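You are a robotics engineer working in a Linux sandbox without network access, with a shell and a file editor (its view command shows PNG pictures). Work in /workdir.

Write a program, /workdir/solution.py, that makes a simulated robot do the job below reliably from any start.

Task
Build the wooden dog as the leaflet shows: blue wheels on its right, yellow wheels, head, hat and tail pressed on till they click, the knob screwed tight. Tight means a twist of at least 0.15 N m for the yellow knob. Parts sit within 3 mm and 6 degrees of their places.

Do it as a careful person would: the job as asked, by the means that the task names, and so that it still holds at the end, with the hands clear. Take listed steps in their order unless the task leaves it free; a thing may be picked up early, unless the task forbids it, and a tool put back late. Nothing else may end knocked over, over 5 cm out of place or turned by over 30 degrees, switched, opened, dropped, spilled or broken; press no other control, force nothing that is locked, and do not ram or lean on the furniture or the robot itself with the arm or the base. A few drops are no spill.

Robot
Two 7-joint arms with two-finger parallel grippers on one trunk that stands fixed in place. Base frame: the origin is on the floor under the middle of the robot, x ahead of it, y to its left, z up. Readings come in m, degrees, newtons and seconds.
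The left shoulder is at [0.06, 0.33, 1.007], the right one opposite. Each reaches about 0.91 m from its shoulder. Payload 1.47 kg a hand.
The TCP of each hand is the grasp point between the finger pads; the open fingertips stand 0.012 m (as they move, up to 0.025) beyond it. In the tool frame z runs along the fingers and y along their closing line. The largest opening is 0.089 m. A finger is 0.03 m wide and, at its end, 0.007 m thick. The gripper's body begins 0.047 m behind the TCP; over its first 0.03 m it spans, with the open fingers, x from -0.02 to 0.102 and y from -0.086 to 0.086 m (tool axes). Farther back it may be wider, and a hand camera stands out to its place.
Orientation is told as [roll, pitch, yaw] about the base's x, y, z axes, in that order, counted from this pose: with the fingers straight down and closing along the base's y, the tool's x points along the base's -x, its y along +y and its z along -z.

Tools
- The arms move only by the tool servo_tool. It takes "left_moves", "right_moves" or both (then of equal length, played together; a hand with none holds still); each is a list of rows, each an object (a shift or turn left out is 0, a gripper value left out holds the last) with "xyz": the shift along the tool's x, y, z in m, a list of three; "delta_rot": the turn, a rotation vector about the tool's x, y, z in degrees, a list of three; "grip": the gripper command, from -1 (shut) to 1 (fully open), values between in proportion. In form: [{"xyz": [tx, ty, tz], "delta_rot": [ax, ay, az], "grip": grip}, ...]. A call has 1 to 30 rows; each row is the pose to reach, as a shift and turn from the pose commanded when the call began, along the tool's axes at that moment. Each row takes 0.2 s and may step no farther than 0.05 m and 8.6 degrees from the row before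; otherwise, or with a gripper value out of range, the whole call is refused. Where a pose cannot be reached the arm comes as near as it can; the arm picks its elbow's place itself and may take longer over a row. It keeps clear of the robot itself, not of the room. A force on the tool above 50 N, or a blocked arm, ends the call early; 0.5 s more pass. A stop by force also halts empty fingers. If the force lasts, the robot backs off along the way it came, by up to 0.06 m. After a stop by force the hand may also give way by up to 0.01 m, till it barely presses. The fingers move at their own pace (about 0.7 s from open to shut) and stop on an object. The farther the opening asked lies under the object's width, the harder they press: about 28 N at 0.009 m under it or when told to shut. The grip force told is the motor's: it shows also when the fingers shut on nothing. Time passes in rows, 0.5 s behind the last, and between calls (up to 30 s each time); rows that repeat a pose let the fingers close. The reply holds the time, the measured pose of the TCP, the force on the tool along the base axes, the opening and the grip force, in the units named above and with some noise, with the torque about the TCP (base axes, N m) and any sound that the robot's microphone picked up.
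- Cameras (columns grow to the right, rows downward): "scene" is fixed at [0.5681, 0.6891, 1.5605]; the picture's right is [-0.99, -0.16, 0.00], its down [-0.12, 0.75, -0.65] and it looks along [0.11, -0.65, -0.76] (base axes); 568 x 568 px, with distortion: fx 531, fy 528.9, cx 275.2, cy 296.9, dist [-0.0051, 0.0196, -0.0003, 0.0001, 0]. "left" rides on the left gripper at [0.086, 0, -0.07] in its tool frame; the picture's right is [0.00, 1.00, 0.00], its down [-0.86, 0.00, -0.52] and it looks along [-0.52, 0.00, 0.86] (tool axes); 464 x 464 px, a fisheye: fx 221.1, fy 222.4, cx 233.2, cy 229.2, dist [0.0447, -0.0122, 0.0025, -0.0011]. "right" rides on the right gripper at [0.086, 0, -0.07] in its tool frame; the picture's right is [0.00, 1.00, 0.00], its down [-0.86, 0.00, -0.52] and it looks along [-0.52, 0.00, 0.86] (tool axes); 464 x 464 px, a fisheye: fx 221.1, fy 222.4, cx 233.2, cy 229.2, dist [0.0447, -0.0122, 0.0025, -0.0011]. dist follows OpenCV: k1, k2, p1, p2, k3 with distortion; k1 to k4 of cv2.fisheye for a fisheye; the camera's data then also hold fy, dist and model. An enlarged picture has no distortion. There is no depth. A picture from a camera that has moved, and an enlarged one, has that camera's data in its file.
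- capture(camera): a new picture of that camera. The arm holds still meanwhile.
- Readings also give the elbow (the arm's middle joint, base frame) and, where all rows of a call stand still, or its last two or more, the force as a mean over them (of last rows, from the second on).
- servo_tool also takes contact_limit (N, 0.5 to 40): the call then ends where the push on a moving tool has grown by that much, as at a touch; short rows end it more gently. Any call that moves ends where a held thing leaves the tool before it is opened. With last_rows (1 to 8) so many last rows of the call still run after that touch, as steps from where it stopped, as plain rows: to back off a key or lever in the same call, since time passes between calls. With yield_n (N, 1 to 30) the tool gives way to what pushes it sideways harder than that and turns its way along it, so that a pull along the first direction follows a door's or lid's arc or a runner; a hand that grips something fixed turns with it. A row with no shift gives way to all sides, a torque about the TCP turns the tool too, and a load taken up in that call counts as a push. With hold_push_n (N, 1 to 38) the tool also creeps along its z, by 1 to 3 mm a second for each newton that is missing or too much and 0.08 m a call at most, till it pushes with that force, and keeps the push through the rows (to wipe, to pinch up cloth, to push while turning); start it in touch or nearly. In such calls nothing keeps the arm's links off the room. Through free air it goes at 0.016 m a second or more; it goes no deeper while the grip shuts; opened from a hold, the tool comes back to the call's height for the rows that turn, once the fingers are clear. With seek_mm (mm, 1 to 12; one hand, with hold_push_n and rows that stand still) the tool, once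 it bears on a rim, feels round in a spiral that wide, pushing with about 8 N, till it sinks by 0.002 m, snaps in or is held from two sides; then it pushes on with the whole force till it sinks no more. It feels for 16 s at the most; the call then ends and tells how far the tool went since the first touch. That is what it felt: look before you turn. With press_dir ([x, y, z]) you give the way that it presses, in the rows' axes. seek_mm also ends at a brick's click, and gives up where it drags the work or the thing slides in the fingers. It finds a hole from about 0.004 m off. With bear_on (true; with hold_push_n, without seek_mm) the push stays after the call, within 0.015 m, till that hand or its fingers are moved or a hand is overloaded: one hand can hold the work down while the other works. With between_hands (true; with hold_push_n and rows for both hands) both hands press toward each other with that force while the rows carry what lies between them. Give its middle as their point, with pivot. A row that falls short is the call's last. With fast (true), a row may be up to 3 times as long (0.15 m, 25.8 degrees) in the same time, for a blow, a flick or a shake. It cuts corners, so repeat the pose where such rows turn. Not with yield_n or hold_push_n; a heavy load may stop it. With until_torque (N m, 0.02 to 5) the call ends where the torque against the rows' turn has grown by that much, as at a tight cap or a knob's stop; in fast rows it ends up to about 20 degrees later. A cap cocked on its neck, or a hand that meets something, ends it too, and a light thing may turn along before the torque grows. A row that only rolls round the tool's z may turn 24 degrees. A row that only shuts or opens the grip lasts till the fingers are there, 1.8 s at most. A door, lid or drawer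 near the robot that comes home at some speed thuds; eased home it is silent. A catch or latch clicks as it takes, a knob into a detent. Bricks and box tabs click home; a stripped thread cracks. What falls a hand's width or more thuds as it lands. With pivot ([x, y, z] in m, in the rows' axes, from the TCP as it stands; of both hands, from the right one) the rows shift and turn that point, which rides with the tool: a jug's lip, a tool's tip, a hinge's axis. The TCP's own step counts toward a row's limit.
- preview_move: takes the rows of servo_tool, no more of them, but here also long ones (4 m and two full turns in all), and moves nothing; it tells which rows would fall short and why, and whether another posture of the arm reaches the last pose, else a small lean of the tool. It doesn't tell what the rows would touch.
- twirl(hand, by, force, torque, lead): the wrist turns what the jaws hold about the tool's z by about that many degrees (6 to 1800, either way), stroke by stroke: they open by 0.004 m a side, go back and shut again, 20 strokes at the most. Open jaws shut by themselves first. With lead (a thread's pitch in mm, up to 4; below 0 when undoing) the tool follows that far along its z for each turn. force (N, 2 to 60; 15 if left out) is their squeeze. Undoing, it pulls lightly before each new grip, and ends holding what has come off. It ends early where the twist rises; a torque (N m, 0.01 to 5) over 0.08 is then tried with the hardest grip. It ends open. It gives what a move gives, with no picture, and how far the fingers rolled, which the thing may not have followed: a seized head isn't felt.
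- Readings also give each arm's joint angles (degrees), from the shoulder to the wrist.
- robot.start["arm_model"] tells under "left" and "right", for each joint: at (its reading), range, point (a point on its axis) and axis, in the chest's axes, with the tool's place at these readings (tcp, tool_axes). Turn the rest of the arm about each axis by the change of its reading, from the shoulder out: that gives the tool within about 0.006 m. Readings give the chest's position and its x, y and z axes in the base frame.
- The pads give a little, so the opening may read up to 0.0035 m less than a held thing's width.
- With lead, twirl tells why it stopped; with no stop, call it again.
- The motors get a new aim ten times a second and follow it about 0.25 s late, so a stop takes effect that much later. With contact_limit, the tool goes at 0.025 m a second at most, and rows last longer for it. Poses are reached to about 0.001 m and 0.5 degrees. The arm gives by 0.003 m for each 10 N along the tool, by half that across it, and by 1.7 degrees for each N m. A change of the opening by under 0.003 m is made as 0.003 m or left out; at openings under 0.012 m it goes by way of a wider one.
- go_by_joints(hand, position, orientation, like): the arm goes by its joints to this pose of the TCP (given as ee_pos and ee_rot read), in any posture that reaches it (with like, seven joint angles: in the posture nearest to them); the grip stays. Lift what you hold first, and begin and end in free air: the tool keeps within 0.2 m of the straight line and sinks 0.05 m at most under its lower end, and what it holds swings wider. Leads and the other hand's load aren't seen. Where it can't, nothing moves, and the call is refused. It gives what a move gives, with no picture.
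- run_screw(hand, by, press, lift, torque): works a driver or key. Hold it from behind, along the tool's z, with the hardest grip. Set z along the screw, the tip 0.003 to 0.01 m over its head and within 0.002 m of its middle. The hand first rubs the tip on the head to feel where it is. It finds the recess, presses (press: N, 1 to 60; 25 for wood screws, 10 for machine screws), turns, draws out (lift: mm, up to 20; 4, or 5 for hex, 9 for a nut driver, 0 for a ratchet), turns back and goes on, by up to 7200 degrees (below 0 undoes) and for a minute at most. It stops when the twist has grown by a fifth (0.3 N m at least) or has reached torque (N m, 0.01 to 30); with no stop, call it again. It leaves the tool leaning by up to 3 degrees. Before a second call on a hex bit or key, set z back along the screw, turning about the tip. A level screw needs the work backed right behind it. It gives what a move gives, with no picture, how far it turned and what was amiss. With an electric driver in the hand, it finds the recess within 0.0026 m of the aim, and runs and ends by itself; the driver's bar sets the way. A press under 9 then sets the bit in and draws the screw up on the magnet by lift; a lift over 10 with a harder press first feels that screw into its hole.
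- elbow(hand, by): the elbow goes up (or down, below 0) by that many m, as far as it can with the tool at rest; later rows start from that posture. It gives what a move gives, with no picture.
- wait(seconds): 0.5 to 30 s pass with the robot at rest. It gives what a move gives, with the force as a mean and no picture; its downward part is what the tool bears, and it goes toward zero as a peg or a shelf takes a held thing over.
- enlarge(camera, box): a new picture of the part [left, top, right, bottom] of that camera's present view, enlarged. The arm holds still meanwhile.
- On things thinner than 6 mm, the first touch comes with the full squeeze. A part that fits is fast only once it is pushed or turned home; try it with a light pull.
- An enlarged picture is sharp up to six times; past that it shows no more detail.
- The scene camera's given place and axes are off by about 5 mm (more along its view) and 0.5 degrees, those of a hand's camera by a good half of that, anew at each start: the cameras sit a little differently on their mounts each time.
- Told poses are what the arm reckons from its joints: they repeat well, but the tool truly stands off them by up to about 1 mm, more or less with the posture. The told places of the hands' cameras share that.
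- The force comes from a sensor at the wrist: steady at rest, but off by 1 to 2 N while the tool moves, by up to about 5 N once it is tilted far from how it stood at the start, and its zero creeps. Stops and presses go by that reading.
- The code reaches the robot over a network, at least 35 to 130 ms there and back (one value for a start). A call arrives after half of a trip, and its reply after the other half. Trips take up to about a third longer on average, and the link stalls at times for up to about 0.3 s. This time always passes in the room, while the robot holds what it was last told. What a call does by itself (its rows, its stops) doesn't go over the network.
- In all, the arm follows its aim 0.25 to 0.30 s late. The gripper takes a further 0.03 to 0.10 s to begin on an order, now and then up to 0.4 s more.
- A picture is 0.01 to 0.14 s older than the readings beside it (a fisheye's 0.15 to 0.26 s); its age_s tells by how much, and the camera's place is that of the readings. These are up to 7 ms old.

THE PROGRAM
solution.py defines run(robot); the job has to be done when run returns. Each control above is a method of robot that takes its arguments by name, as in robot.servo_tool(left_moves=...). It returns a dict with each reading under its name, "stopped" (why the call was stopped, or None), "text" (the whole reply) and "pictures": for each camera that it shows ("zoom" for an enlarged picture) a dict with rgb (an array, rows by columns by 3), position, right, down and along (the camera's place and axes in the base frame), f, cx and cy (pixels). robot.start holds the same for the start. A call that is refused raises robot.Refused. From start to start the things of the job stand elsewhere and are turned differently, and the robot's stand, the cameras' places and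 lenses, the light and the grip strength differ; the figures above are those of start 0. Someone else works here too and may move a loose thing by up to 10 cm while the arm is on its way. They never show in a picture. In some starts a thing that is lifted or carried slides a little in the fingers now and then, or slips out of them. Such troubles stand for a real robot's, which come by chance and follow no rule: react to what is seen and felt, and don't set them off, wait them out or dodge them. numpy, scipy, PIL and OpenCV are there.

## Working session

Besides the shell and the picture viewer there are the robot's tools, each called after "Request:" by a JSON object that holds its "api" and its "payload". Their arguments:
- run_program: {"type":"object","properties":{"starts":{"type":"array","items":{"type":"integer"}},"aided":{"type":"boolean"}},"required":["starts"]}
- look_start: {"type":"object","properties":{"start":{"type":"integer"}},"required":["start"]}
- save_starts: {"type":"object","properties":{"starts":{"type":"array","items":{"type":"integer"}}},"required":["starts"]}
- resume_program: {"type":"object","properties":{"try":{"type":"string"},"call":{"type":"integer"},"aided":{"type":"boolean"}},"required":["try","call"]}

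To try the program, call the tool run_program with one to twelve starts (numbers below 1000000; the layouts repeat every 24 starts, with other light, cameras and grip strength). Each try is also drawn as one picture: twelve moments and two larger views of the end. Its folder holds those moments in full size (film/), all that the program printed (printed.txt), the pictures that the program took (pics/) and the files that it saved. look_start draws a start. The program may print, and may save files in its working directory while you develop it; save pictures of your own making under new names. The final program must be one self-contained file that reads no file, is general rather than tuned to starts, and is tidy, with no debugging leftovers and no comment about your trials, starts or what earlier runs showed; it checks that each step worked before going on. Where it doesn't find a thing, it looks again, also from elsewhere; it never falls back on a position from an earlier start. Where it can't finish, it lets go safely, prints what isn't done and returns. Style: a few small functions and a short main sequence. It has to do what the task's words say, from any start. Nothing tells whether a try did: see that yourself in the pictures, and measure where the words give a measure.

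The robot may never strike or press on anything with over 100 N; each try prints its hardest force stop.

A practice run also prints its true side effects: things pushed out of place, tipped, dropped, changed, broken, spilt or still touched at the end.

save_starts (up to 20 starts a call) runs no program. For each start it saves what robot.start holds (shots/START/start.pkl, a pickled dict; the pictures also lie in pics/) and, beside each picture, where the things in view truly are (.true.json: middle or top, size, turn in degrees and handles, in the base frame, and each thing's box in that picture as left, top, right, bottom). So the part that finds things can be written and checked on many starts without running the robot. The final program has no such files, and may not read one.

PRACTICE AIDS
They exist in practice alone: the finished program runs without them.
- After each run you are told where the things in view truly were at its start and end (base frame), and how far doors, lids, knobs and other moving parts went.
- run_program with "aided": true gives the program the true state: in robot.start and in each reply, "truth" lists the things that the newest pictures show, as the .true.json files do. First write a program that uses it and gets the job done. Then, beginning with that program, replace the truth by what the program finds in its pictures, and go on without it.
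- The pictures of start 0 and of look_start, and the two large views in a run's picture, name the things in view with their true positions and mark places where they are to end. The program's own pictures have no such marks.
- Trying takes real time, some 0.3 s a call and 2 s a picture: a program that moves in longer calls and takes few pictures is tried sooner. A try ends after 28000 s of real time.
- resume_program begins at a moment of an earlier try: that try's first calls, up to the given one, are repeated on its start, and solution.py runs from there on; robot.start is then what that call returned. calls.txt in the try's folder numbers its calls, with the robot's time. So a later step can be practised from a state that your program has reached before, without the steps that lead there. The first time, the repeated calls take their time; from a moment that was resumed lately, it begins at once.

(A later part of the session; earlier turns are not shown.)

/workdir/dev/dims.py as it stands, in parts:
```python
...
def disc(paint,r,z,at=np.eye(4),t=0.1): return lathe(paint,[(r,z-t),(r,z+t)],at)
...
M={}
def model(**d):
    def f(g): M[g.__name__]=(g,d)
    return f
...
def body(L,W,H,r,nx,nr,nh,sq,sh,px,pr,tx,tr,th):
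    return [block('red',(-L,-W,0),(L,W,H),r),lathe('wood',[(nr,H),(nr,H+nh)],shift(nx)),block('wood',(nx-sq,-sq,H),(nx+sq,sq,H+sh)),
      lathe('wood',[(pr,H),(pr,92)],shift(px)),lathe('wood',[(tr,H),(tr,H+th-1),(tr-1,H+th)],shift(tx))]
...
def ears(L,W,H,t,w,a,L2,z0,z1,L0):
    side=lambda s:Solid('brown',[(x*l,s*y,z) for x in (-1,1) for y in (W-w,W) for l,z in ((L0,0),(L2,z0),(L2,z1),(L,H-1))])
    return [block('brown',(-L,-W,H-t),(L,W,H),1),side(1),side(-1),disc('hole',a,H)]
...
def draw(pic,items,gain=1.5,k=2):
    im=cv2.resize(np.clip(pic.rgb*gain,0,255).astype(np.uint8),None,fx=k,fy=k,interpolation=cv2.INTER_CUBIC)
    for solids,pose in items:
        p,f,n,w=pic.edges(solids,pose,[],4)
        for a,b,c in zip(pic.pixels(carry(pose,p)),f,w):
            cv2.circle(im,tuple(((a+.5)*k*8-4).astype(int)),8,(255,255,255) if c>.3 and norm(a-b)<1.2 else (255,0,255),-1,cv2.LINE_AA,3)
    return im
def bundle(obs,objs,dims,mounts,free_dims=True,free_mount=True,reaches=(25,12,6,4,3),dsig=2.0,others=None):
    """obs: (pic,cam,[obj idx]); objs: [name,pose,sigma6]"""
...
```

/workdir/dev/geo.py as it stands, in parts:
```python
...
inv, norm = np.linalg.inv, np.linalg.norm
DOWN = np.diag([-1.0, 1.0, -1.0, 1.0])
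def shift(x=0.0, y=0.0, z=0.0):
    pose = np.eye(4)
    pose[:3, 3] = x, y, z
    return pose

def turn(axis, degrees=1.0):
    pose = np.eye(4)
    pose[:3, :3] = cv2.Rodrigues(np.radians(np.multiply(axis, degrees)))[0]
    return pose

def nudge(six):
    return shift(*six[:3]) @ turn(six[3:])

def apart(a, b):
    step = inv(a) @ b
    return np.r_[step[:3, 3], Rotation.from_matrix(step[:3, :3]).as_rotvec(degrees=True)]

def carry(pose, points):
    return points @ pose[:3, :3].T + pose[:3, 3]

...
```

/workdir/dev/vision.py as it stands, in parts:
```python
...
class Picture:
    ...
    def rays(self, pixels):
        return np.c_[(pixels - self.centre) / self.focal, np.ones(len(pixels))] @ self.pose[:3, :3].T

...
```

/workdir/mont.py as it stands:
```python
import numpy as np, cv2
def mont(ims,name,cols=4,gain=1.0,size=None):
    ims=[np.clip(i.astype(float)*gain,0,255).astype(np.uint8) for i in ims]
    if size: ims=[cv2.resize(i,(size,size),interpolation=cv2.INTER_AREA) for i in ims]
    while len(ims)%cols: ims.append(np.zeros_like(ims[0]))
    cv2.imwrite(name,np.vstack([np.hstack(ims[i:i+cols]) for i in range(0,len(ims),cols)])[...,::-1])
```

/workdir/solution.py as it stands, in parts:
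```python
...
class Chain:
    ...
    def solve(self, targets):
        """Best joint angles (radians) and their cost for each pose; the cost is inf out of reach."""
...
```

View /workdir/pics/a.png

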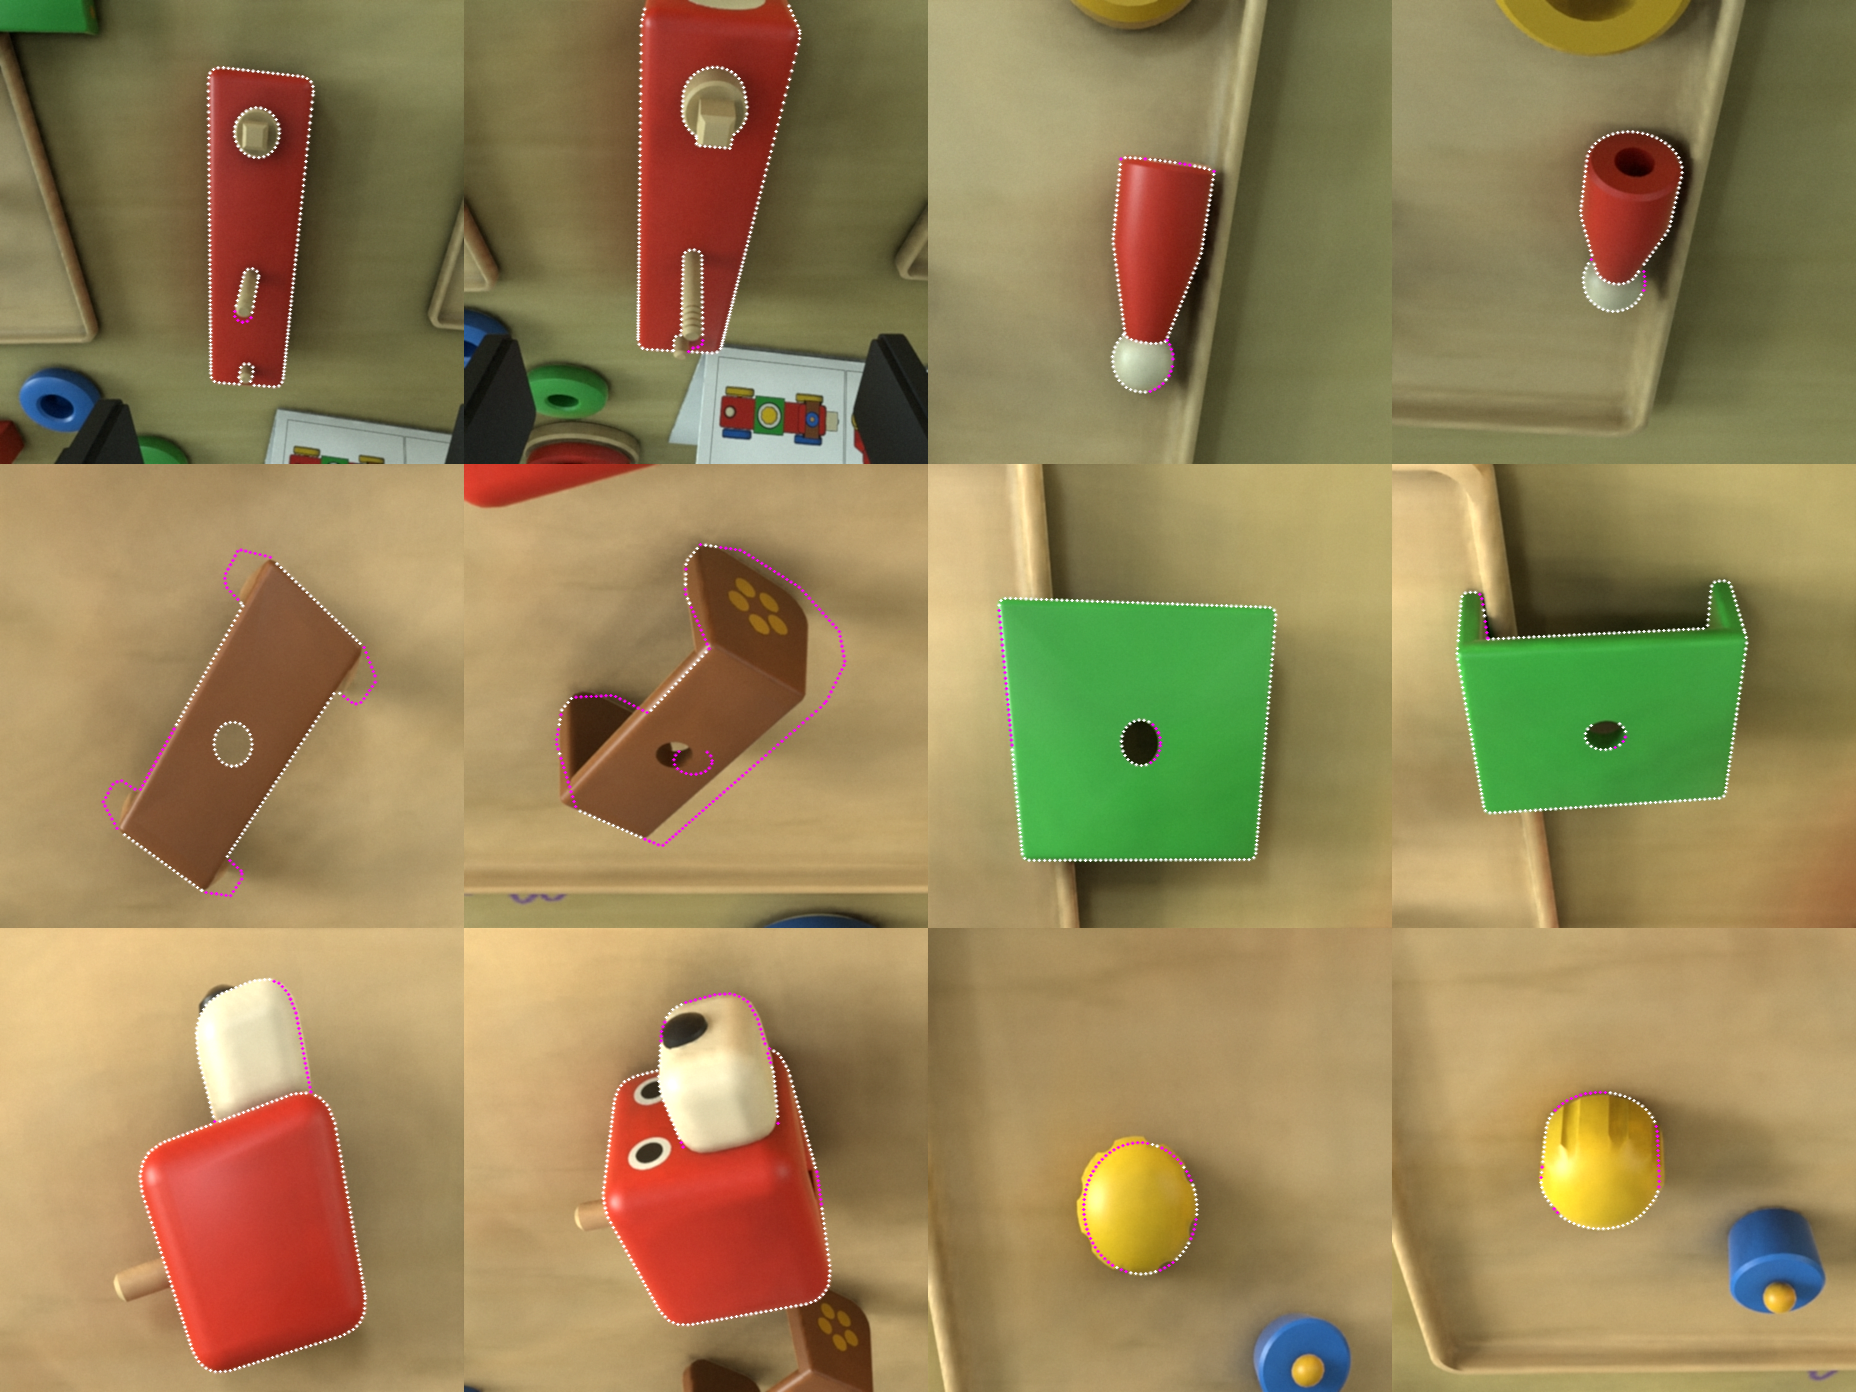

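```bash
cd /workdir; cat > dev/arm.py <<'EOF'
class Arm:
    def __init__(self, robot, side):
        self.robot, self.side, self.reading = robot, side, robot.start
        model, chest = robot.start["arm_model"][side], np.array(robot.start["chest position"])
        self.at, self.range = np.radians(model["at"]), np.radians(model["range"])
        self.points, self.axes = 1000 * (model["point"] + chest), np.array(model["axis"])
        self.tool = shift(*1000 * (model["tcp"] + chest))
        self.tool[:3, :3] = Rotation.from_matrix(np.transpose(model["tool_axes"])).as_matrix()
        self.mount = np.eye(4)

    def __getitem__(self, name):
        return np.array(self.reading[f"{self.side}_{name}"])

    @property
    def pose(self):
        pose = shift(*1000 * self["ee_pos"])
        pose[:3, :3] = Rotation.from_euler("xyz", self["ee_rot"], degrees=True).as_matrix()
        return pose @ DOWN

    def forward(self, q):
        R, t = np.tile(np.eye(3), (len(q), 1, 1)), np.zeros((len(q), 3))
        points, axes = [], []
        for j in range(7):
            points.append(R @ self.points[j] + t)
            axes.append(R @ self.axes[j])
            R = R @ Rotation.from_rotvec(np.outer(q[:, j] - self.at[j], self.axes[j])).as_matrix()
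            t = points[-1] - R @ self.points[j]
        return R @ self.tool[:3, :3], R @ self.tool[:3, 3] + t, np.stack(points, 1), np.stack(axes, 1)

    def postures(self, poses):
        seeds = np.radians([[0, 20, 0, 90, 0, 60, 0], [-40, 40, 50, 90, -45, 60, 0], [40, 40, -50, 90, 45, 60, 0],
                            [0, 30, 0, 100, 0, -45, 0]])
        goal, q = np.repeat(poses, len(seeds), 0), np.tile(seeds, (len(poses), 1))
        wrist = goal[:, :3, 3] - 247 * goal[:, :3, 2] - self.points[0]
        q[:, 0] += np.arctan2(wrist[:, 1], wrist[:, 0])
        q[:, [0, 2, 4]] *= np.sign(self.axes[0][2])
        for step in range(25):
            R, t, points, axes = self.forward(q)
            twist = Rotation.from_matrix(goal[:, :3, :3] @ R.transpose(0, 2, 1))
            if step == 0:
                q[:, 6] += 2 * np.arctan2((twist.as_quat()[:, :3] * axes[:, 6]).sum(1), twist.as_quat()[:, 3])
                continue
            miss = np.hstack([goal[:, :3, 3] - t, 200 * twist.as_rotvec()])
            J = np.concatenate([np.cross(axes, t[:, None] - points), 200 * axes], 2)
            JJ = J.transpose(0, 2, 1) @ J
            change = (J @ np.linalg.solve(JJ + 200 * np.eye(6), miss[..., None]))[..., 0]
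            q = q + change / np.maximum(1, 2 * np.abs(change).max(1, keepdims=True))
        q = (q + np.pi) % (2 * np.pi) - np.pi
        room = np.degrees(np.minimum(q - self.range[:, 0], self.range[:, 1] - q).min(1))
        cost = 3 / np.maximum(room, 1) + 20 / np.sqrt(np.abs(np.linalg.eigvalsh(JJ)[:, 0]) + 1) + (1300 - points[:, 3, 2]) / 500
        cost[(norm(miss, axis=1) > 0.5) | (room < 4)] = np.inf
        best = np.arange(len(poses)) * len(seeds) + cost.reshape(len(poses), -1).argmin(1)
        return np.degrees(q[best]), cost[best]

    def jump(self, pose):
        rpy = Rotation.from_matrix((pose @ DOWN)[:3, :3]).as_euler("xyz", degrees=True)
        self.reading = self.robot.go_by_joints(hand=self.side, position=list(pose[:3, 3] / 1000), orientation=list(rpy),
                                               like=list(self.postures([pose])[0][0]))

    def move(self, pose, speed=30, rest=0, **options):
        step = apart(self.pose, pose)
        count = min(int(max(norm(step[:3]) / speed, norm(step[3:]) / 7)) + 1, 30 - rest)
        shares = [min(i + 1, count) / count for i in range(count + rest)]
        return self.rows([dict(xyz=list(s * step[:3] / 1000), delta_rot=list(s * step[3:])) for s in shares], **options)

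    def rows(self, rows, **options):
        self.reading = self.robot.servo_tool(**{self.side + "_moves": rows}, **options)
        return self.reading["stopped"]

    def grip(self, opening):
        self.rows([dict(grip=float(np.clip(opening / 44.45 - 1, -1, 1)))] * 2)

    def look(self, box):
        return Picture(self.robot.enlarge(camera=self.side, box=[int(b) for b in box])["pictures"]["zoom"], self.mount)
EOF
cat > dev/t2.py <<'EOF'
import pickle
def run(robot):
    L,R=Arm(robot,'left'),Arm(robot,'right'); out=[]
    log=open('log.txt','w')
    def say(tag,a):
        print(tag,a.pose[:3,3].round(1),a['ee_rot'],'F',a['wrist_force'],a['wrist_torque'],a['opening'],a['grasp_force'],a['joint angles'].round(),a.reading['clock'],a.reading['stopped'],file=log,flush=True)
    def snap(a,box,tag):
        z=robot.enlarge(camera=a.side,box=box)['pictures']['zoom']; out.append(dict(tag=tag,cam=a.side,pic=z,L=L.pose,R=R.pose)); pickle.dump(out,open('v.pkl','wb'))
    def aim(p,d,up,dist):
        d=np.array(d,float)/norm(d); r=np.cross(d,up); r/=norm(r); C=np.eye(4); C[:3,:3]=np.array([r,np.cross(d,r),d]).T; C[:3,3]=p-d*dist
        K=shift(86,0,-70); K[:3,:3]=np.array([[0,1,0],[-.8563,0,-.5164],[-.5164,0,.8563]]).T
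        return C@inv(K)
    # gripper shape
    for yaw in (90,180):
        R.jump(shift(520,-150,880)@turn(Z,yaw+180*(yaw==90))@DOWN); say('R',R)
        if yaw==90: L.jump(aim(np.array([520,-150,940]),[0,-1,-.1],Z,330)); say('L',L)
        robot.wait(seconds=.5)
        for g in ((89,45,0) if yaw==90 else (0,)):
            R.grip(g); snap(L,[160,130,306,276],'grip')
    snap(L,[100,30,366,296],'grip')
    L.jump(shift(450,350,1000)@turn(Z,180)@DOWN)
    B=shift(698.72,-6.38,705)@turn(Z,174.55)
    G=shift(-8,0,82)@turn(Z,-90)@turn(Y,-35)@DOWN
    R.grip(30)
    R.jump(shift(z=80)@B@G); say('above',R)
    R.move(B@G,rest=1); say('down',R)
    R.move(B@G,rest=1); say('down2',R)
    R.grip(0); say('shut',R)
    snap(R,[60,110,404,400],'held0')
    R.move(shift(z=60)@B@G,speed=10,rest=3); say('up',R)
    snap(R,[60,110,404,400],'held1')
    for a in (30,60,90):
        B2=shift(620,-50,850)@turn(Z,174.55+a)@turn(X,a)@shift(0,0,-30)
        R.move(B2@G,rest=3); say('roll',R)
    snap(R,[60,110,404,400],'held2')
    L.jump(aim(B2[:3,3],[0.2,-.5,-1],X,220)); robot.wait(seconds=.5); snap(L,[130,100,336,306],'side')
    L.jump(shift(450,350,1000)@turn(Z,180)@DOWN)
    R.move(shift(z=60)@B@G,rest=3); say('back',R)
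    snap(R,[60,110,404,400],'held3')
    R.move(shift(z=-3)@B@G,speed=10,contact_limit=4); say('set',R)
    R.grip(30); R.move(shift(z=80)@B@G)
EOF
cat dev/geo.py dev/vision.py dev/arm.py dev/t2.py > solution.py
```

```text
(no output)
```

Request:
{"api": "run_program", "payload": {"starts": [0]}}

```text
start 0: the program crashed; ended at 2 s after 2 calls; force stops 0; side effects: none; picture: runs/007_start0/film.png
truly, at the start (base frame, m): wooden dog body middle [0.699, -0.006, 0.751], turned -6.0 degrees; blue wheel with axle middle [0.673, 0.153, 0.747], turned 115.0 degrees; blue wheel with axle middle [0.716, 0.307, 0.747], turned 121.0 degrees; gold dog collar middle [0.641, 0.399, 0.715], turned 51.0 degrees; pair of dog ears middle [0.685, -0.219, 0.727], turned 54.0 degrees; green saddle middle [0.567, -0.111, 0.718], turned 179.0 degrees; little drum middle [0.615, -0.467, 0.718], turned -91.0 degrees; yellow wheel middle [0.545, 0.204, 0.717], turned 44.0 degrees; yellow wheel middle [0.588, 0.312, 0.717], turned 16.0 degrees; wooden dog head middle [0.588, -0.248, 0.733], turned 17.0 degrees; yellow knob middle [0.69, -0.373, 0.721], turned 164.0 degrees; wooden dog tail middle [0.707, 0.404, 0.719], turned -6.0 degrees; little blue hat middle [0.726, -0.329, 0.723], turned 92.0 degrees; tray of dog parts middle [0.644, -0.279, 0.712], turned -89.0 degrees
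truly, at the end (base frame, m): wooden dog body middle [0.699, -0.006, 0.751], turned -6.0 degrees; blue wheel with axle middle [0.673, 0.153, 0.747], turned 115.0 degrees; blue wheel with axle middle [0.716, 0.307, 0.747], turned 121.0 degrees; gold dog collar middle [0.641, 0.399, 0.715], turned 51.0 degrees; pair of dog ears middle [0.685, -0.219, 0.727], turned 54.0 degrees; green saddle middle [0.567, -0.111, 0.718], turned 179.0 degrees; little drum middle [0.615, -0.467, 0.718], turned -91.0 degrees; yellow wheel middle [0.545, 0.204, 0.717], turned 44.0 degrees; yellow wheel middle [0.588, 0.312, 0.717], turned 16.0 degrees; wooden dog head middle [0.588, -0.248, 0.733], turned 17.0 degrees; yellow knob middle [0.69, -0.373, 0.721], turned 164.0 degrees; wooden dog tail middle [0.707, 0.404, 0.719], turned -6.0 degrees; little blue hat middle [0.726, -0.329, 0.723], turned 92.0 degrees; tray of dog parts middle [0.644, -0.279, 0.712], turned -89.0 degrees; blue stacking ring middle [0.835, -0.17, 0.714], turned -90.0 degrees; left birch drawer middle [0.631, 0.044, 0.591], slid to 0.0 (shut 0.0, open 0.304)
truly, parts that move: left birch drawer slides from 0 (shut) to 304 (open) mm: 0 at the start, 0 to 0 on the way, 0 at the end
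Traceback (most recent call last):
  File "solution.py", line 239, in run
    if yaw==90: L.jump(aim(np.array([520,-150,940]),[0,-1,-.1],Z,330)); say('L',L)
                ~~~~~~^^^^^^^^^^^^^^^^^^^^^^^^^^^^^^^^^^^^^^^^^^^^^^^^
  File "solution.py", line 206, in jump
    self.reading = self.robot.go_by_joints(hand=self.side, position=list(pose[:3, 3] / 1000), orientation=list(rpy),
                   ~~~~~~~~~~~~~~~~~~~~~~~^^^^^^^^^^^^^^^^^^^^^^^^^^^^^^^^^^^^^^^^^^^^^^^^^^^^^^^^^^^^^^^^^^^^^^^^^^
Refused: it found no way there; nothing moved
```

```bash
cd /workdir; cat runs/007*/log.txt; python3 -c "
import pickle
from mont import *
v=pickle.load(open('runs/007_start0/v.pkl','rb'))
mont([a['pic']['rgb'] for a in v],'pics/a.png',gain=1.8,cols=4)
"
```

```text
R [ 519.9 -150.2  878.8] [  0.1   0.  -90.2] F [-0.2  0.1 -0.5] [-0.03 -0.02  0.  ] 0.0888 0.0 [ 22.  10.  -1. 119.   0.  50. -68.] 2.2 NoneTraceback (most recent call last):
  File "<string>", line 4, in <module>
    v=pickle.load(open('runs/007_start0/v.pkl','rb'))
                  ~~~~^^^^^^^^^^^^^^^^^^^^^^^^^^^^^^
FileNotFoundError: [Errno 2] No such file or directory: 'runs/007_start0/v.pkl'
```

View /workdir/pics/a.png

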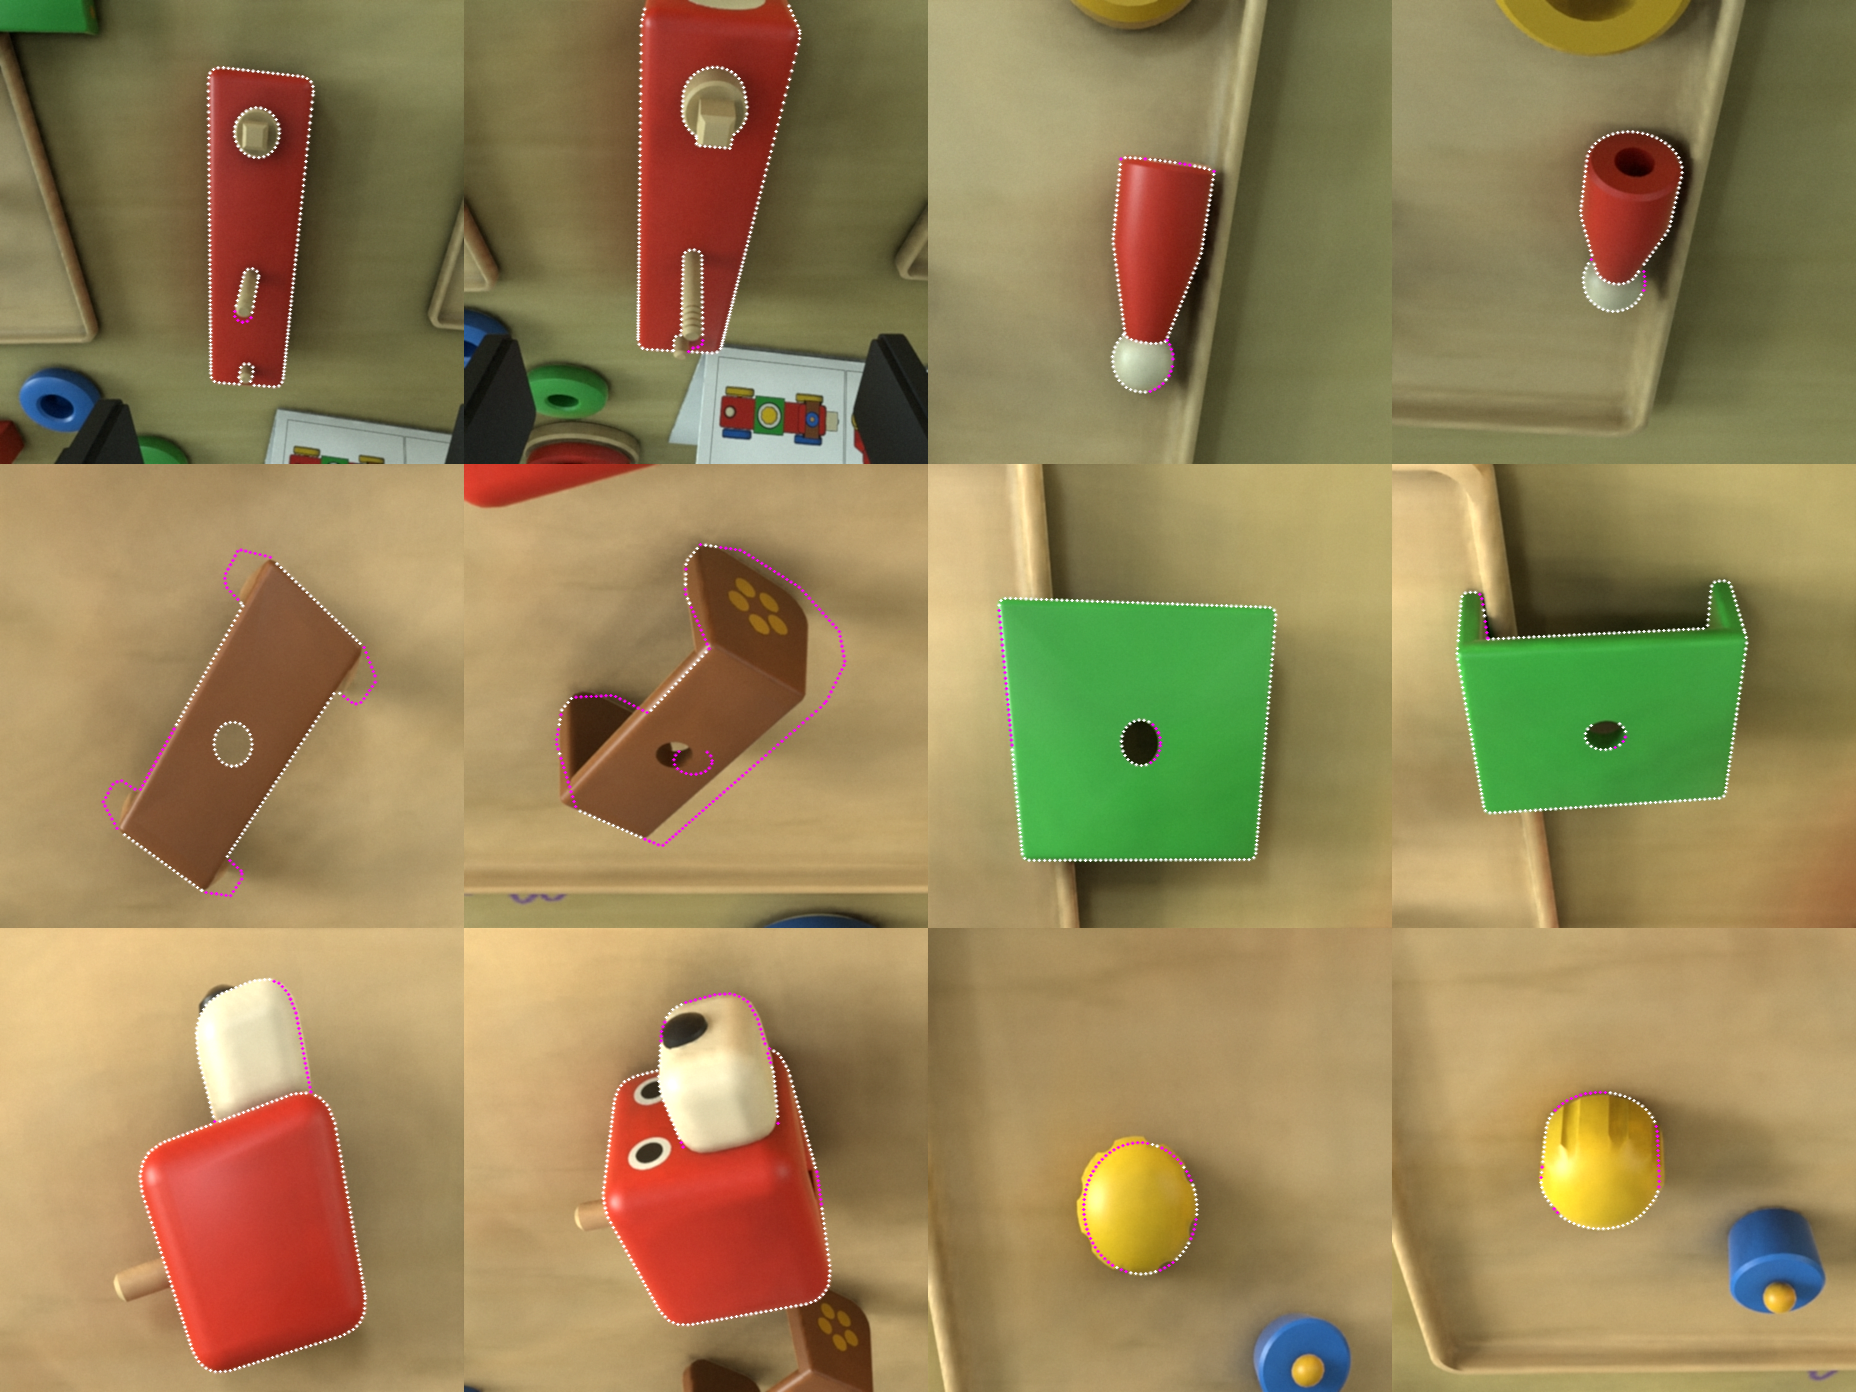

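```bash
cd /workdir; python3 - <<'EOF'
s=open('dev/t2.py').read()
s=s.replace("        return C@inv(K)\n","        P=np.array([C@turn(Z,a)@inv(K) for a in range(0,360,30)]); c=L.postures(P)[1]+P[:,2,2]; return P[c.argmin()]\n")
open('dev/t2.py','w').write(s)
EOF
cat dev/geo.py dev/vision.py dev/arm.py dev/t2.py > solution.py
```

```text
(no output)
```

Request:
{"api": "run_program", "payload": {"starts": [0]}}

```text
start 0: the program crashed; ended at 39 s after 28 calls; force stops 0; side effects: pup body is still touched; picture: runs/008_start0/film.png
truly, at the start (base frame, m): wooden dog body middle [0.699, -0.006, 0.751], turned -6.0 degrees; blue wheel with axle middle [0.673, 0.153, 0.747], turned 115.0 degrees; blue wheel with axle middle [0.716, 0.307, 0.747], turned 121.0 degrees; gold dog collar middle [0.641, 0.399, 0.715], turned 51.0 degrees; pair of dog ears middle [0.685, -0.219, 0.727], turned 54.0 degrees; green saddle middle [0.567, -0.111, 0.718], turned 179.0 degrees; little drum middle [0.615, -0.467, 0.718], turned -91.0 degrees; yellow wheel middle [0.545, 0.204, 0.717], turned 44.0 degrees; yellow wheel middle [0.588, 0.312, 0.717], turned 16.0 degrees; wooden dog head middle [0.588, -0.248, 0.733], turned 17.0 degrees; yellow knob middle [0.69, -0.373, 0.721], turned 164.0 degrees; wooden dog tail middle [0.707, 0.404, 0.719], turned -6.0 degrees; little blue hat middle [0.726, -0.329, 0.723], turned 92.0 degrees; tray of dog parts middle [0.644, -0.279, 0.712], turned -89.0 degrees
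truly, at the end (base frame, m): wooden dog body middle [0.604, -0.048, 0.85], turned 84.0 degrees; blue wheel with axle middle [0.673, 0.153, 0.747], turned 115.0 degrees; blue wheel with axle middle [0.716, 0.307, 0.747], turned 121.0 degrees; gold dog collar middle [0.641, 0.399, 0.715], turned 51.0 degrees; pair of dog ears middle [0.685, -0.219, 0.727], turned 54.0 degrees; green saddle middle [0.567, -0.111, 0.718], turned 179.0 degrees; little drum middle [0.615, -0.467, 0.718], turned -91.0 degrees; yellow wheel middle [0.545, 0.204, 0.717], turned 44.0 degrees; yellow wheel middle [0.588, 0.312, 0.717], turned 16.0 degrees; wooden dog head middle [0.588, -0.248, 0.733], turned 17.0 degrees; yellow knob middle [0.69, -0.373, 0.721], turned 164.0 degrees; wooden dog tail middle [0.707, 0.404, 0.719], turned -6.0 degrees; little blue hat middle [0.726, -0.329, 0.723], turned 92.0 degrees; left birch drawer middle [0.631, 0.044, 0.591], slid to 0.0 (shut 0.0, open 0.304); tray of dog parts middle [0.644, -0.279, 0.712], turned -89.0 degrees; blue stacking ring middle [0.835, -0.17, 0.714], turned -90.0 degrees
truly, parts that move: left birch drawer slides from 0 (shut) to 304 (open) mm: 0 at the start, 0 to 0 on the way, 0 at the end
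Traceback (most recent call last):
  File "solution.py", line 259, in run
    L.jump(aim(B2[:3,3],[0.2,-.5,-1],X,220)); robot.wait(seconds=.5); snap(L,[130,100,336,306],'side')
    ~~~~~~^^^^^^^^^^^^^^^^^^^^^^^^^^^^^^^^^^
  File "solution.py", line 206, in jump
    self.reading = self.robot.go_by_joints(hand=self.side, position=list(pose[:3, 3] / 1000), orientation=list(rpy),
                   ~~~~~~~~~~~~~~~~~~~~~~~^^^^^^^^^^^^^^^^^^^^^^^^^^^^^^^^^^^^^^^^^^^^^^^^^^^^^^^^^^^^^^^^^^^^^^^^^^
Refused: it found no way there; nothing moved
```

```bash
cd /workdir; cat runs/008*/log.txt; python3 -c "
import pickle
from mont import *
v=pickle.load(open('runs/008_start0/v.pkl','rb'))
mont([a['pic']['rgb'] for a in v],'pics/a.png',gain=1.8,cols=4)
"
```

```text
R [ 520.  -150.3  879.8] [  0.   -0.2 -90.2] F [0.  0.2 0.1] [-0.04  0.    0.  ] 0.0888 0.0 [ 23.  10.  -1. 119.   0.  50. -68.] 2.2 None
L [520.   71.  999.5] [  0.2 -53.3 -90.1] F [ 0.4  1.  -1.5] [-0.25  0.03 -0.06] 0.0888 0.0 [  1.   3.  11. 120.  62.  62.  67.] 7.0 None
R [ 520.1 -149.8  880. ] [ 0.000e+00 -1.000e-01  1.798e+02] F [-0.2 -0.2 -0.1] [ 0.02 -0.03  0.  ] 0.0 23.0 [ 24.  11.  -3. 119.   1.  51.  21.] 14.8 None
above [706.8  -6.7 867.1] [  0.4 -35.2  84.5] F [-0.6  0.1 -0.1] [ 0.   -0.08 -0.05] 0.03 0.1 [10. 48. 14. 72. 29. 50. 96.] 22.9 None
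down [706.9  -7.9 786.7] [ -0.3 -35.   84.7] F [-0.4  0.   0.3] [-0.02 -0.06 -0.04] 0.03 0.1 [10. 55. 14. 73. 31. 42. 91.] 24.4 None
down2 [706.8  -6.9 787.8] [ -0.3 -35.   84.8] F [-0.5 -0.2  0. ] [ 0.03 -0.06 -0.04] 0.03 0.0 [10. 55. 14. 73. 31. 42. 91.] 25.4 None
shut [706.5  -6.8 787.5] [ -0.3 -35.   84.8] F [-0.4  0.  -0.6] [-0.01 -0.07 -0.03] 0.0079 27.8 [10. 55. 14. 73. 31. 42. 91.] 27.4 None
up [707.5  -6.7 846.6] [  0.2 -34.9  84.4] F [-0.5  0.1 -3.1] [ 0.   -0.1  -0.05] 0.0079 28.0 [10. 50. 13. 72. 30. 48. 95.] 30.7 None
roll [616.5 -23.5 895. ] [ 1.000e-01 -5.100e+00  1.141e+02] F [-0.3 -0.1 -3. ] [ 0.11 -0.04  0.  ] 0.0079 27.9 [24. 36.  4. 79.  3. 65. 92.] 33.4 None
roll [587.1 -17.3 876.5] [1.00e-01 2.51e+01 1.45e+02] F [-0.1 -0.2 -2.8] [0.14 0.09 0.02] 0.0079 28.6 [ 40.  28.  -2.  98. -30.  50.  92.] 36.0 None
roll [569.3 -36.6 849.2] [1.000e-01 5.510e+01 1.744e+02] F [-0.2 -0.4 -3.1] [0.08 0.11 0.07] 0.0079 27.5 [  54.   22.  -18.  122. -101.   30.  136.] 38.4 None
```

View /workdir/pics/a.png

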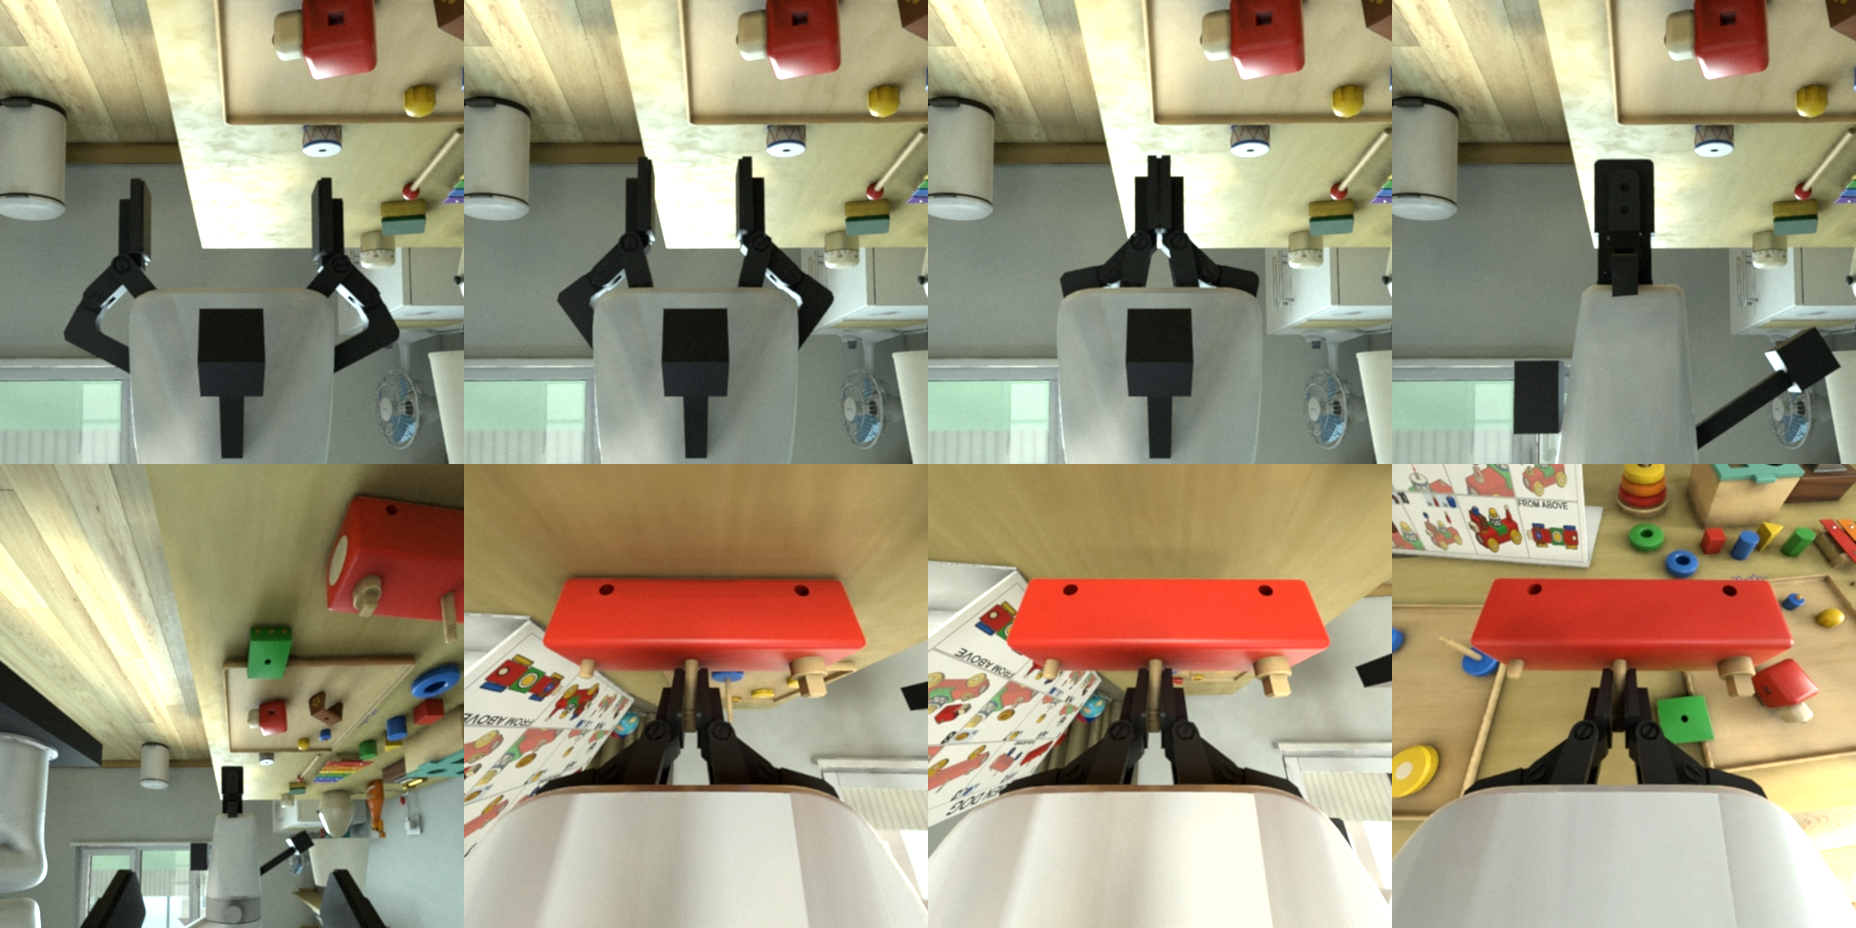

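```bash
cd /workdir; cat > dev/d3.py <<'EOF'
exec(open('/workdir/dev/dims.py').read())
objs,dims,mounts=pickle.load(open('dev/d1.pkl','rb'))
V=pickle.load(open('runs/008_start0/v.pkl','rb'))
def back(i,pts,axis,val=0):
    p=Picture(V[i]['pic'],nudge(mounts['left'])); T=inv(V[i]['R']); o=carry(T,p.pose[:3,3]); d=p.rays(np.array(pts,float))@T[:3,:3].T
    return o+d*((val-o[axis])/d[:,axis])[:,None]
print('side',back(3,[(1595,160),(1653,160),(1595,232),(1598,284),(1650,284),(1582,290),(1685,290),(1562,460),(1698,455),(1514,361),(1514,433),(1560,361),(1765,353),(1815,328),(1840,365),(1795,390)]-np.array([1392,0]),1))
print('open',back(0,[(131,179),(141,179),(120,200),(118,256),(85,289),(65,335),(130,373),(130,300),(140,460),(319,178),(331,178),(343,199),(400,334)],0,12))
print('45',back(1,[(638,158),(650,158),(626,178),(622,235),(590,265),(558,298),(594,348),(833,297)]-np.array([464,0]),0,12))
print('0',back(2,[(1148,156),(1136,177),(1132,232),(1100,265),(1061,274),(1170,156),(1258,273)]-np.array([928,0]),0,12))
@model(hx=60,hx2=-60,hz=10,hr=4.5)
def body2(hx,hx2,hz,hr):
    return body(90,24,50,5,66,10,10,5,22,-8,4,-74,4,11)+[disc('hole',hr,24,shift(x,0,hz)@turn(X,-90)) for x in (hx,hx2)]
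G=shift(-8,0,82)@turn(Z,-90)@turn(Y,-35)@DOWN
for i in (5,6,7):
    dims={'body2':dict(M['body2'][1])}; o=[['body2',V[i]['R']@inv(G),np.array([2,2,2,2,2,2.])]]
    bundle([(Picture(V[i]['pic']),'right',[0])],o,dims,{'right':mounts['right']},free_mount=False,reaches=(12,8,8,6,4,3),dsig=3)
    print(apart(inv(V[i]['R'])@o[0][1],inv(G)))
EOF
python3 dev/d3.py | grep -v '^left\|^right\|^view'
```

```text
side [[ -15.25    0.     25.83]
 [  15.93    0.     25.81]
 [ -15.15    0.    -13.59]
 [ -13.5     0.    -41.51]
 [  13.91    0.    -41.55]
 [ -21.92    0.    -44.69]
 [  32.33    0.    -44.77]
 [ -31.78    0.   -132.67]
 [  38.03    0.   -130.33]
 [ -57.14    0.    -81.94]
 [ -56.59    0.   -118.94]
 [ -33.21    0.    -81.99]
 [  73.73    0.    -78.03]
 [ 100.28    0.    -64.98]
 [ 112.71    0.    -84.36]
 [  88.86    0.    -97.26]]
open [[  12.    -51.4    11.61]
 [  12.    -46.23   11.62]
 [  12.    -56.88    0.46]
 [  12.    -57.34  -28.85]
 [  12.    -73.78  -45.91]
 [  12.    -83.28  -69.37]
 [  12.    -50.16  -88.43]
 [  12.    -50.81  -51.51]
 [  12.    -44.46 -131.33]
 [  12.     45.92   12.35]
 [  12.     52.14   12.36]
 [  12.     58.18    1.23]
 [  12.     85.87  -68.59]]
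45 [[ 12.   -29.27  22.83]
 [ 12.   -23.04  22.84]
 [ 12.   -35.37  12.14]
 [ 12.   -37.04 -17.9 ]
 [ 12.   -53.16 -33.52]
 [ 12.   -69.09 -50.53]
 [ 12.   -50.38 -75.88]
 [ 12.    70.55 -49.79]]
0 [[ 12.    -5.39  23.95]
 [ 12.   -11.56  12.72]
 [ 12.   -13.46 -16.29]
 [ 12.   -29.69 -33.48]
 [ 12.   -49.5  -38.17]
 [ 12.     6.04  23.98]
 [ 12.    50.91 -37.47]]Traceback (most recent call last):
  File "/workdir/dev/d3.py", line 17, in <module>
    bundle([(Picture(V[i]['pic']),'right',[0])],o,dims,{'right':mounts['right']},free_mount=False,reaches=(12,8,8,6,4,3),dsig=3)
    ~~~~~~^^^^^^^^^^^^^^^^^^^^^^^^^^^^^^^^^^^^^^^^^^^^^^^^^^^^^^^^^^^^^^^^^^^^^^^^^^^^^^^^^^^^^^^^^^^^^^^^^^^^^^^^^^^^^^^^^^^^^^
  File "<string>", line 65, in bundle
  File "<string>", line 56, in mk
  File "/workdir/dev/d3.py", line 13, in body2
    return body(90,24,50,5,66,10,10,5,22,-8,4,-74,4,11)+[disc('hole',hr,24,shift(x,0,hz)@turn(X,-90)) for x in (hx,hx2)]
           ~~~~^^^^^^^^^^^^^^^^^^^^^^^^^^^^^^^^^^^^^^^^
TypeError: 'NoneType' object is not callable
```

```bash
cd /workdir; sed -i 's/    def f(g): M\[g.__name__\]=(g,d)/    def f(g): M[g.__name__]=(g,d); return g/' dev/dims.py; python3 dev/d3.py | grep -v '^left\|^right\|^view' | tail -6
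cat > dev/d4.py <<'EOF'
exec(open('/workdir/dev/dims.py').read())
objs,dims,mounts=pickle.load(open('dev/d1.pkl','rb'))
V=pickle.load(open('runs/005_start0/views.pkl','rb'))
for i in (14,15): print(V[i][1]['position'],V[i][2]['position'],V[i][2]['along'])
p=Picture(V[15][2],nudge(mounts['right']))
dims={n:dict(d) for n,(g,d) in M.items()}; dims['ears'].update(L2=15,z0=6,z1=14,L0=9)
o=[['ears',shift(685,-219,710)@turn(Z,54),np.array([2,2,.1,.02,.02,2.])]]
bundle([(p,'right',[0])],o,dims,{'right':mounts['right']},free_mount=False,reaches=(12,8,8,6,4,3),dsig=2); print(o[0][1][:3,3])
a=draw(p,[(ears(**dims['ears']),o[0][1])],k=2)[100:800,150:850]
p=Picture(V[21][2],nudge(mounts['right'])); H=shift(589.13,-217.47,733.08)@turn(Z,-162.96)@turn(X,-90)
def back(p,T,pts,axis,val):
    T=inv(T); o=carry(T,p.pose[:3,3]); d=p.rays(np.array(pts,float))@T[:3,:3].T
    return o+d*((val-o[axis])/d[:,axis])[:,None]
print('eyes',back(p,H,[(1577-1392,689-464),(1557-1392,689-464),(1598-1392,689-464)],0,24),'nose',back(p,H,[(1612-1392,566-464),(1590-1392,570-464),(1635-1392,560-464)],0,43.5))
p=Picture(V[20][2],nudge(mounts['right'])); print('peg',back(p,H,[(1042-928,812-464),(1052-928,838-464),(1090-928,795-464),(1098-928,822-464),(1135-928,528-464)],1,0))
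p=Picture(V[1][2],nudge(mounts['left'])); B=shift(698.72,-6.38,705)@turn(Z,174.55); print('square',back(p,B,[(697-464,146),(730-464,148),(699-464,100),(732-464,101)],0,61),back(p,B,[(699-464,100),(732-464,101),(697-464,118)],0,71))
p=Picture(V[3][2],nudge(mounts['left'])); B=shift(672.5,152.46,710); print('axle',back(p,B,[(1609-1392,326),(1644-1392,326),(1613-1392,350),(1643-1392,350),(1628-1392,360)],0,0))
mont([a],'pics/a.png',cols=1)
EOF
python3 dev/d4.py
```

```text
body2 hx=60.26(0.7) hx2=-60.18(0.7) hz=11.82(0.6) hr=4.27(0.4)
[-0.27  0.69 -1.02  0.07  0.08 -0.04]
body2 hx=60.25(0.7) hx2=-60.07(0.8) hz=11.85(0.6) hr=4.20(0.4)
[-0.12  0.68 -1.24  0.25 -0.04 -0.08]
body2 hx=60.41(0.5) hx2=-60.01(0.7) hz=11.76(0.4) hr=4.16(0.3)
[-0.25 -1.03  1.13 -0.05 -0.12  0.12]
[ 0.68 -0.22  0.9 ] [ 0.68 -0.22  0.9 ] [ 0.52  0.01 -0.85]
[ 0.55 -0.22  0.87] [ 0.55 -0.22  0.87] [ 0.72  0.   -0.7 ]
right [ 4.62  0.95 -2.    0.25  0.28 -0.24] [0.01 0.01 0.01 0.01 0.01 0.01]
ears L=11.62(0.1) W=28.82(0.1) H=34.69(0.3) t=5.06(0.4) w=4.76(0.2) a=3.88(0.1) L2=14.95(0.1) z0=4.73(0.5) z1=10.76(1.1) L0=10.26(0.9)
view offsets [0. 0. 0. 0. 0. 0.] rms 0.44522320130196247
[ 683.88 -218.25  710.  ]
eyes [[ 24.   -10.72  29.51]
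 [ 24.    -9.3   34.02]
 [ 24.   -12.18  24.88]] nose [[43.5   0.52 15.92]
 [43.5   1.08 20.52]
 [43.5   0.58 11.18]]
peg [[ 3.11  0.   56.79]
 [-3.21  0.   56.63]
 [ 3.21  0.   44.03]
 [-3.1   0.   44.18]
 [46.99 -0.   18.28]]
square [[61.    5.06 69.49]
 [61.   -5.01 69.01]
 [61.    4.34 40.13]
 [61.   -7.33 38.57]] [[71.    5.48 60.22]
 [71.   -4.6  58.88]
 [71.    6.09 71.07]]
axle [[ 0.   -3.18 64.39]
 [ 0.    4.   64.4 ]
 [ 0.   -2.35 70.67]
 [ 0.    3.65 70.67]
 [ 0.    0.62 73.19]]
```

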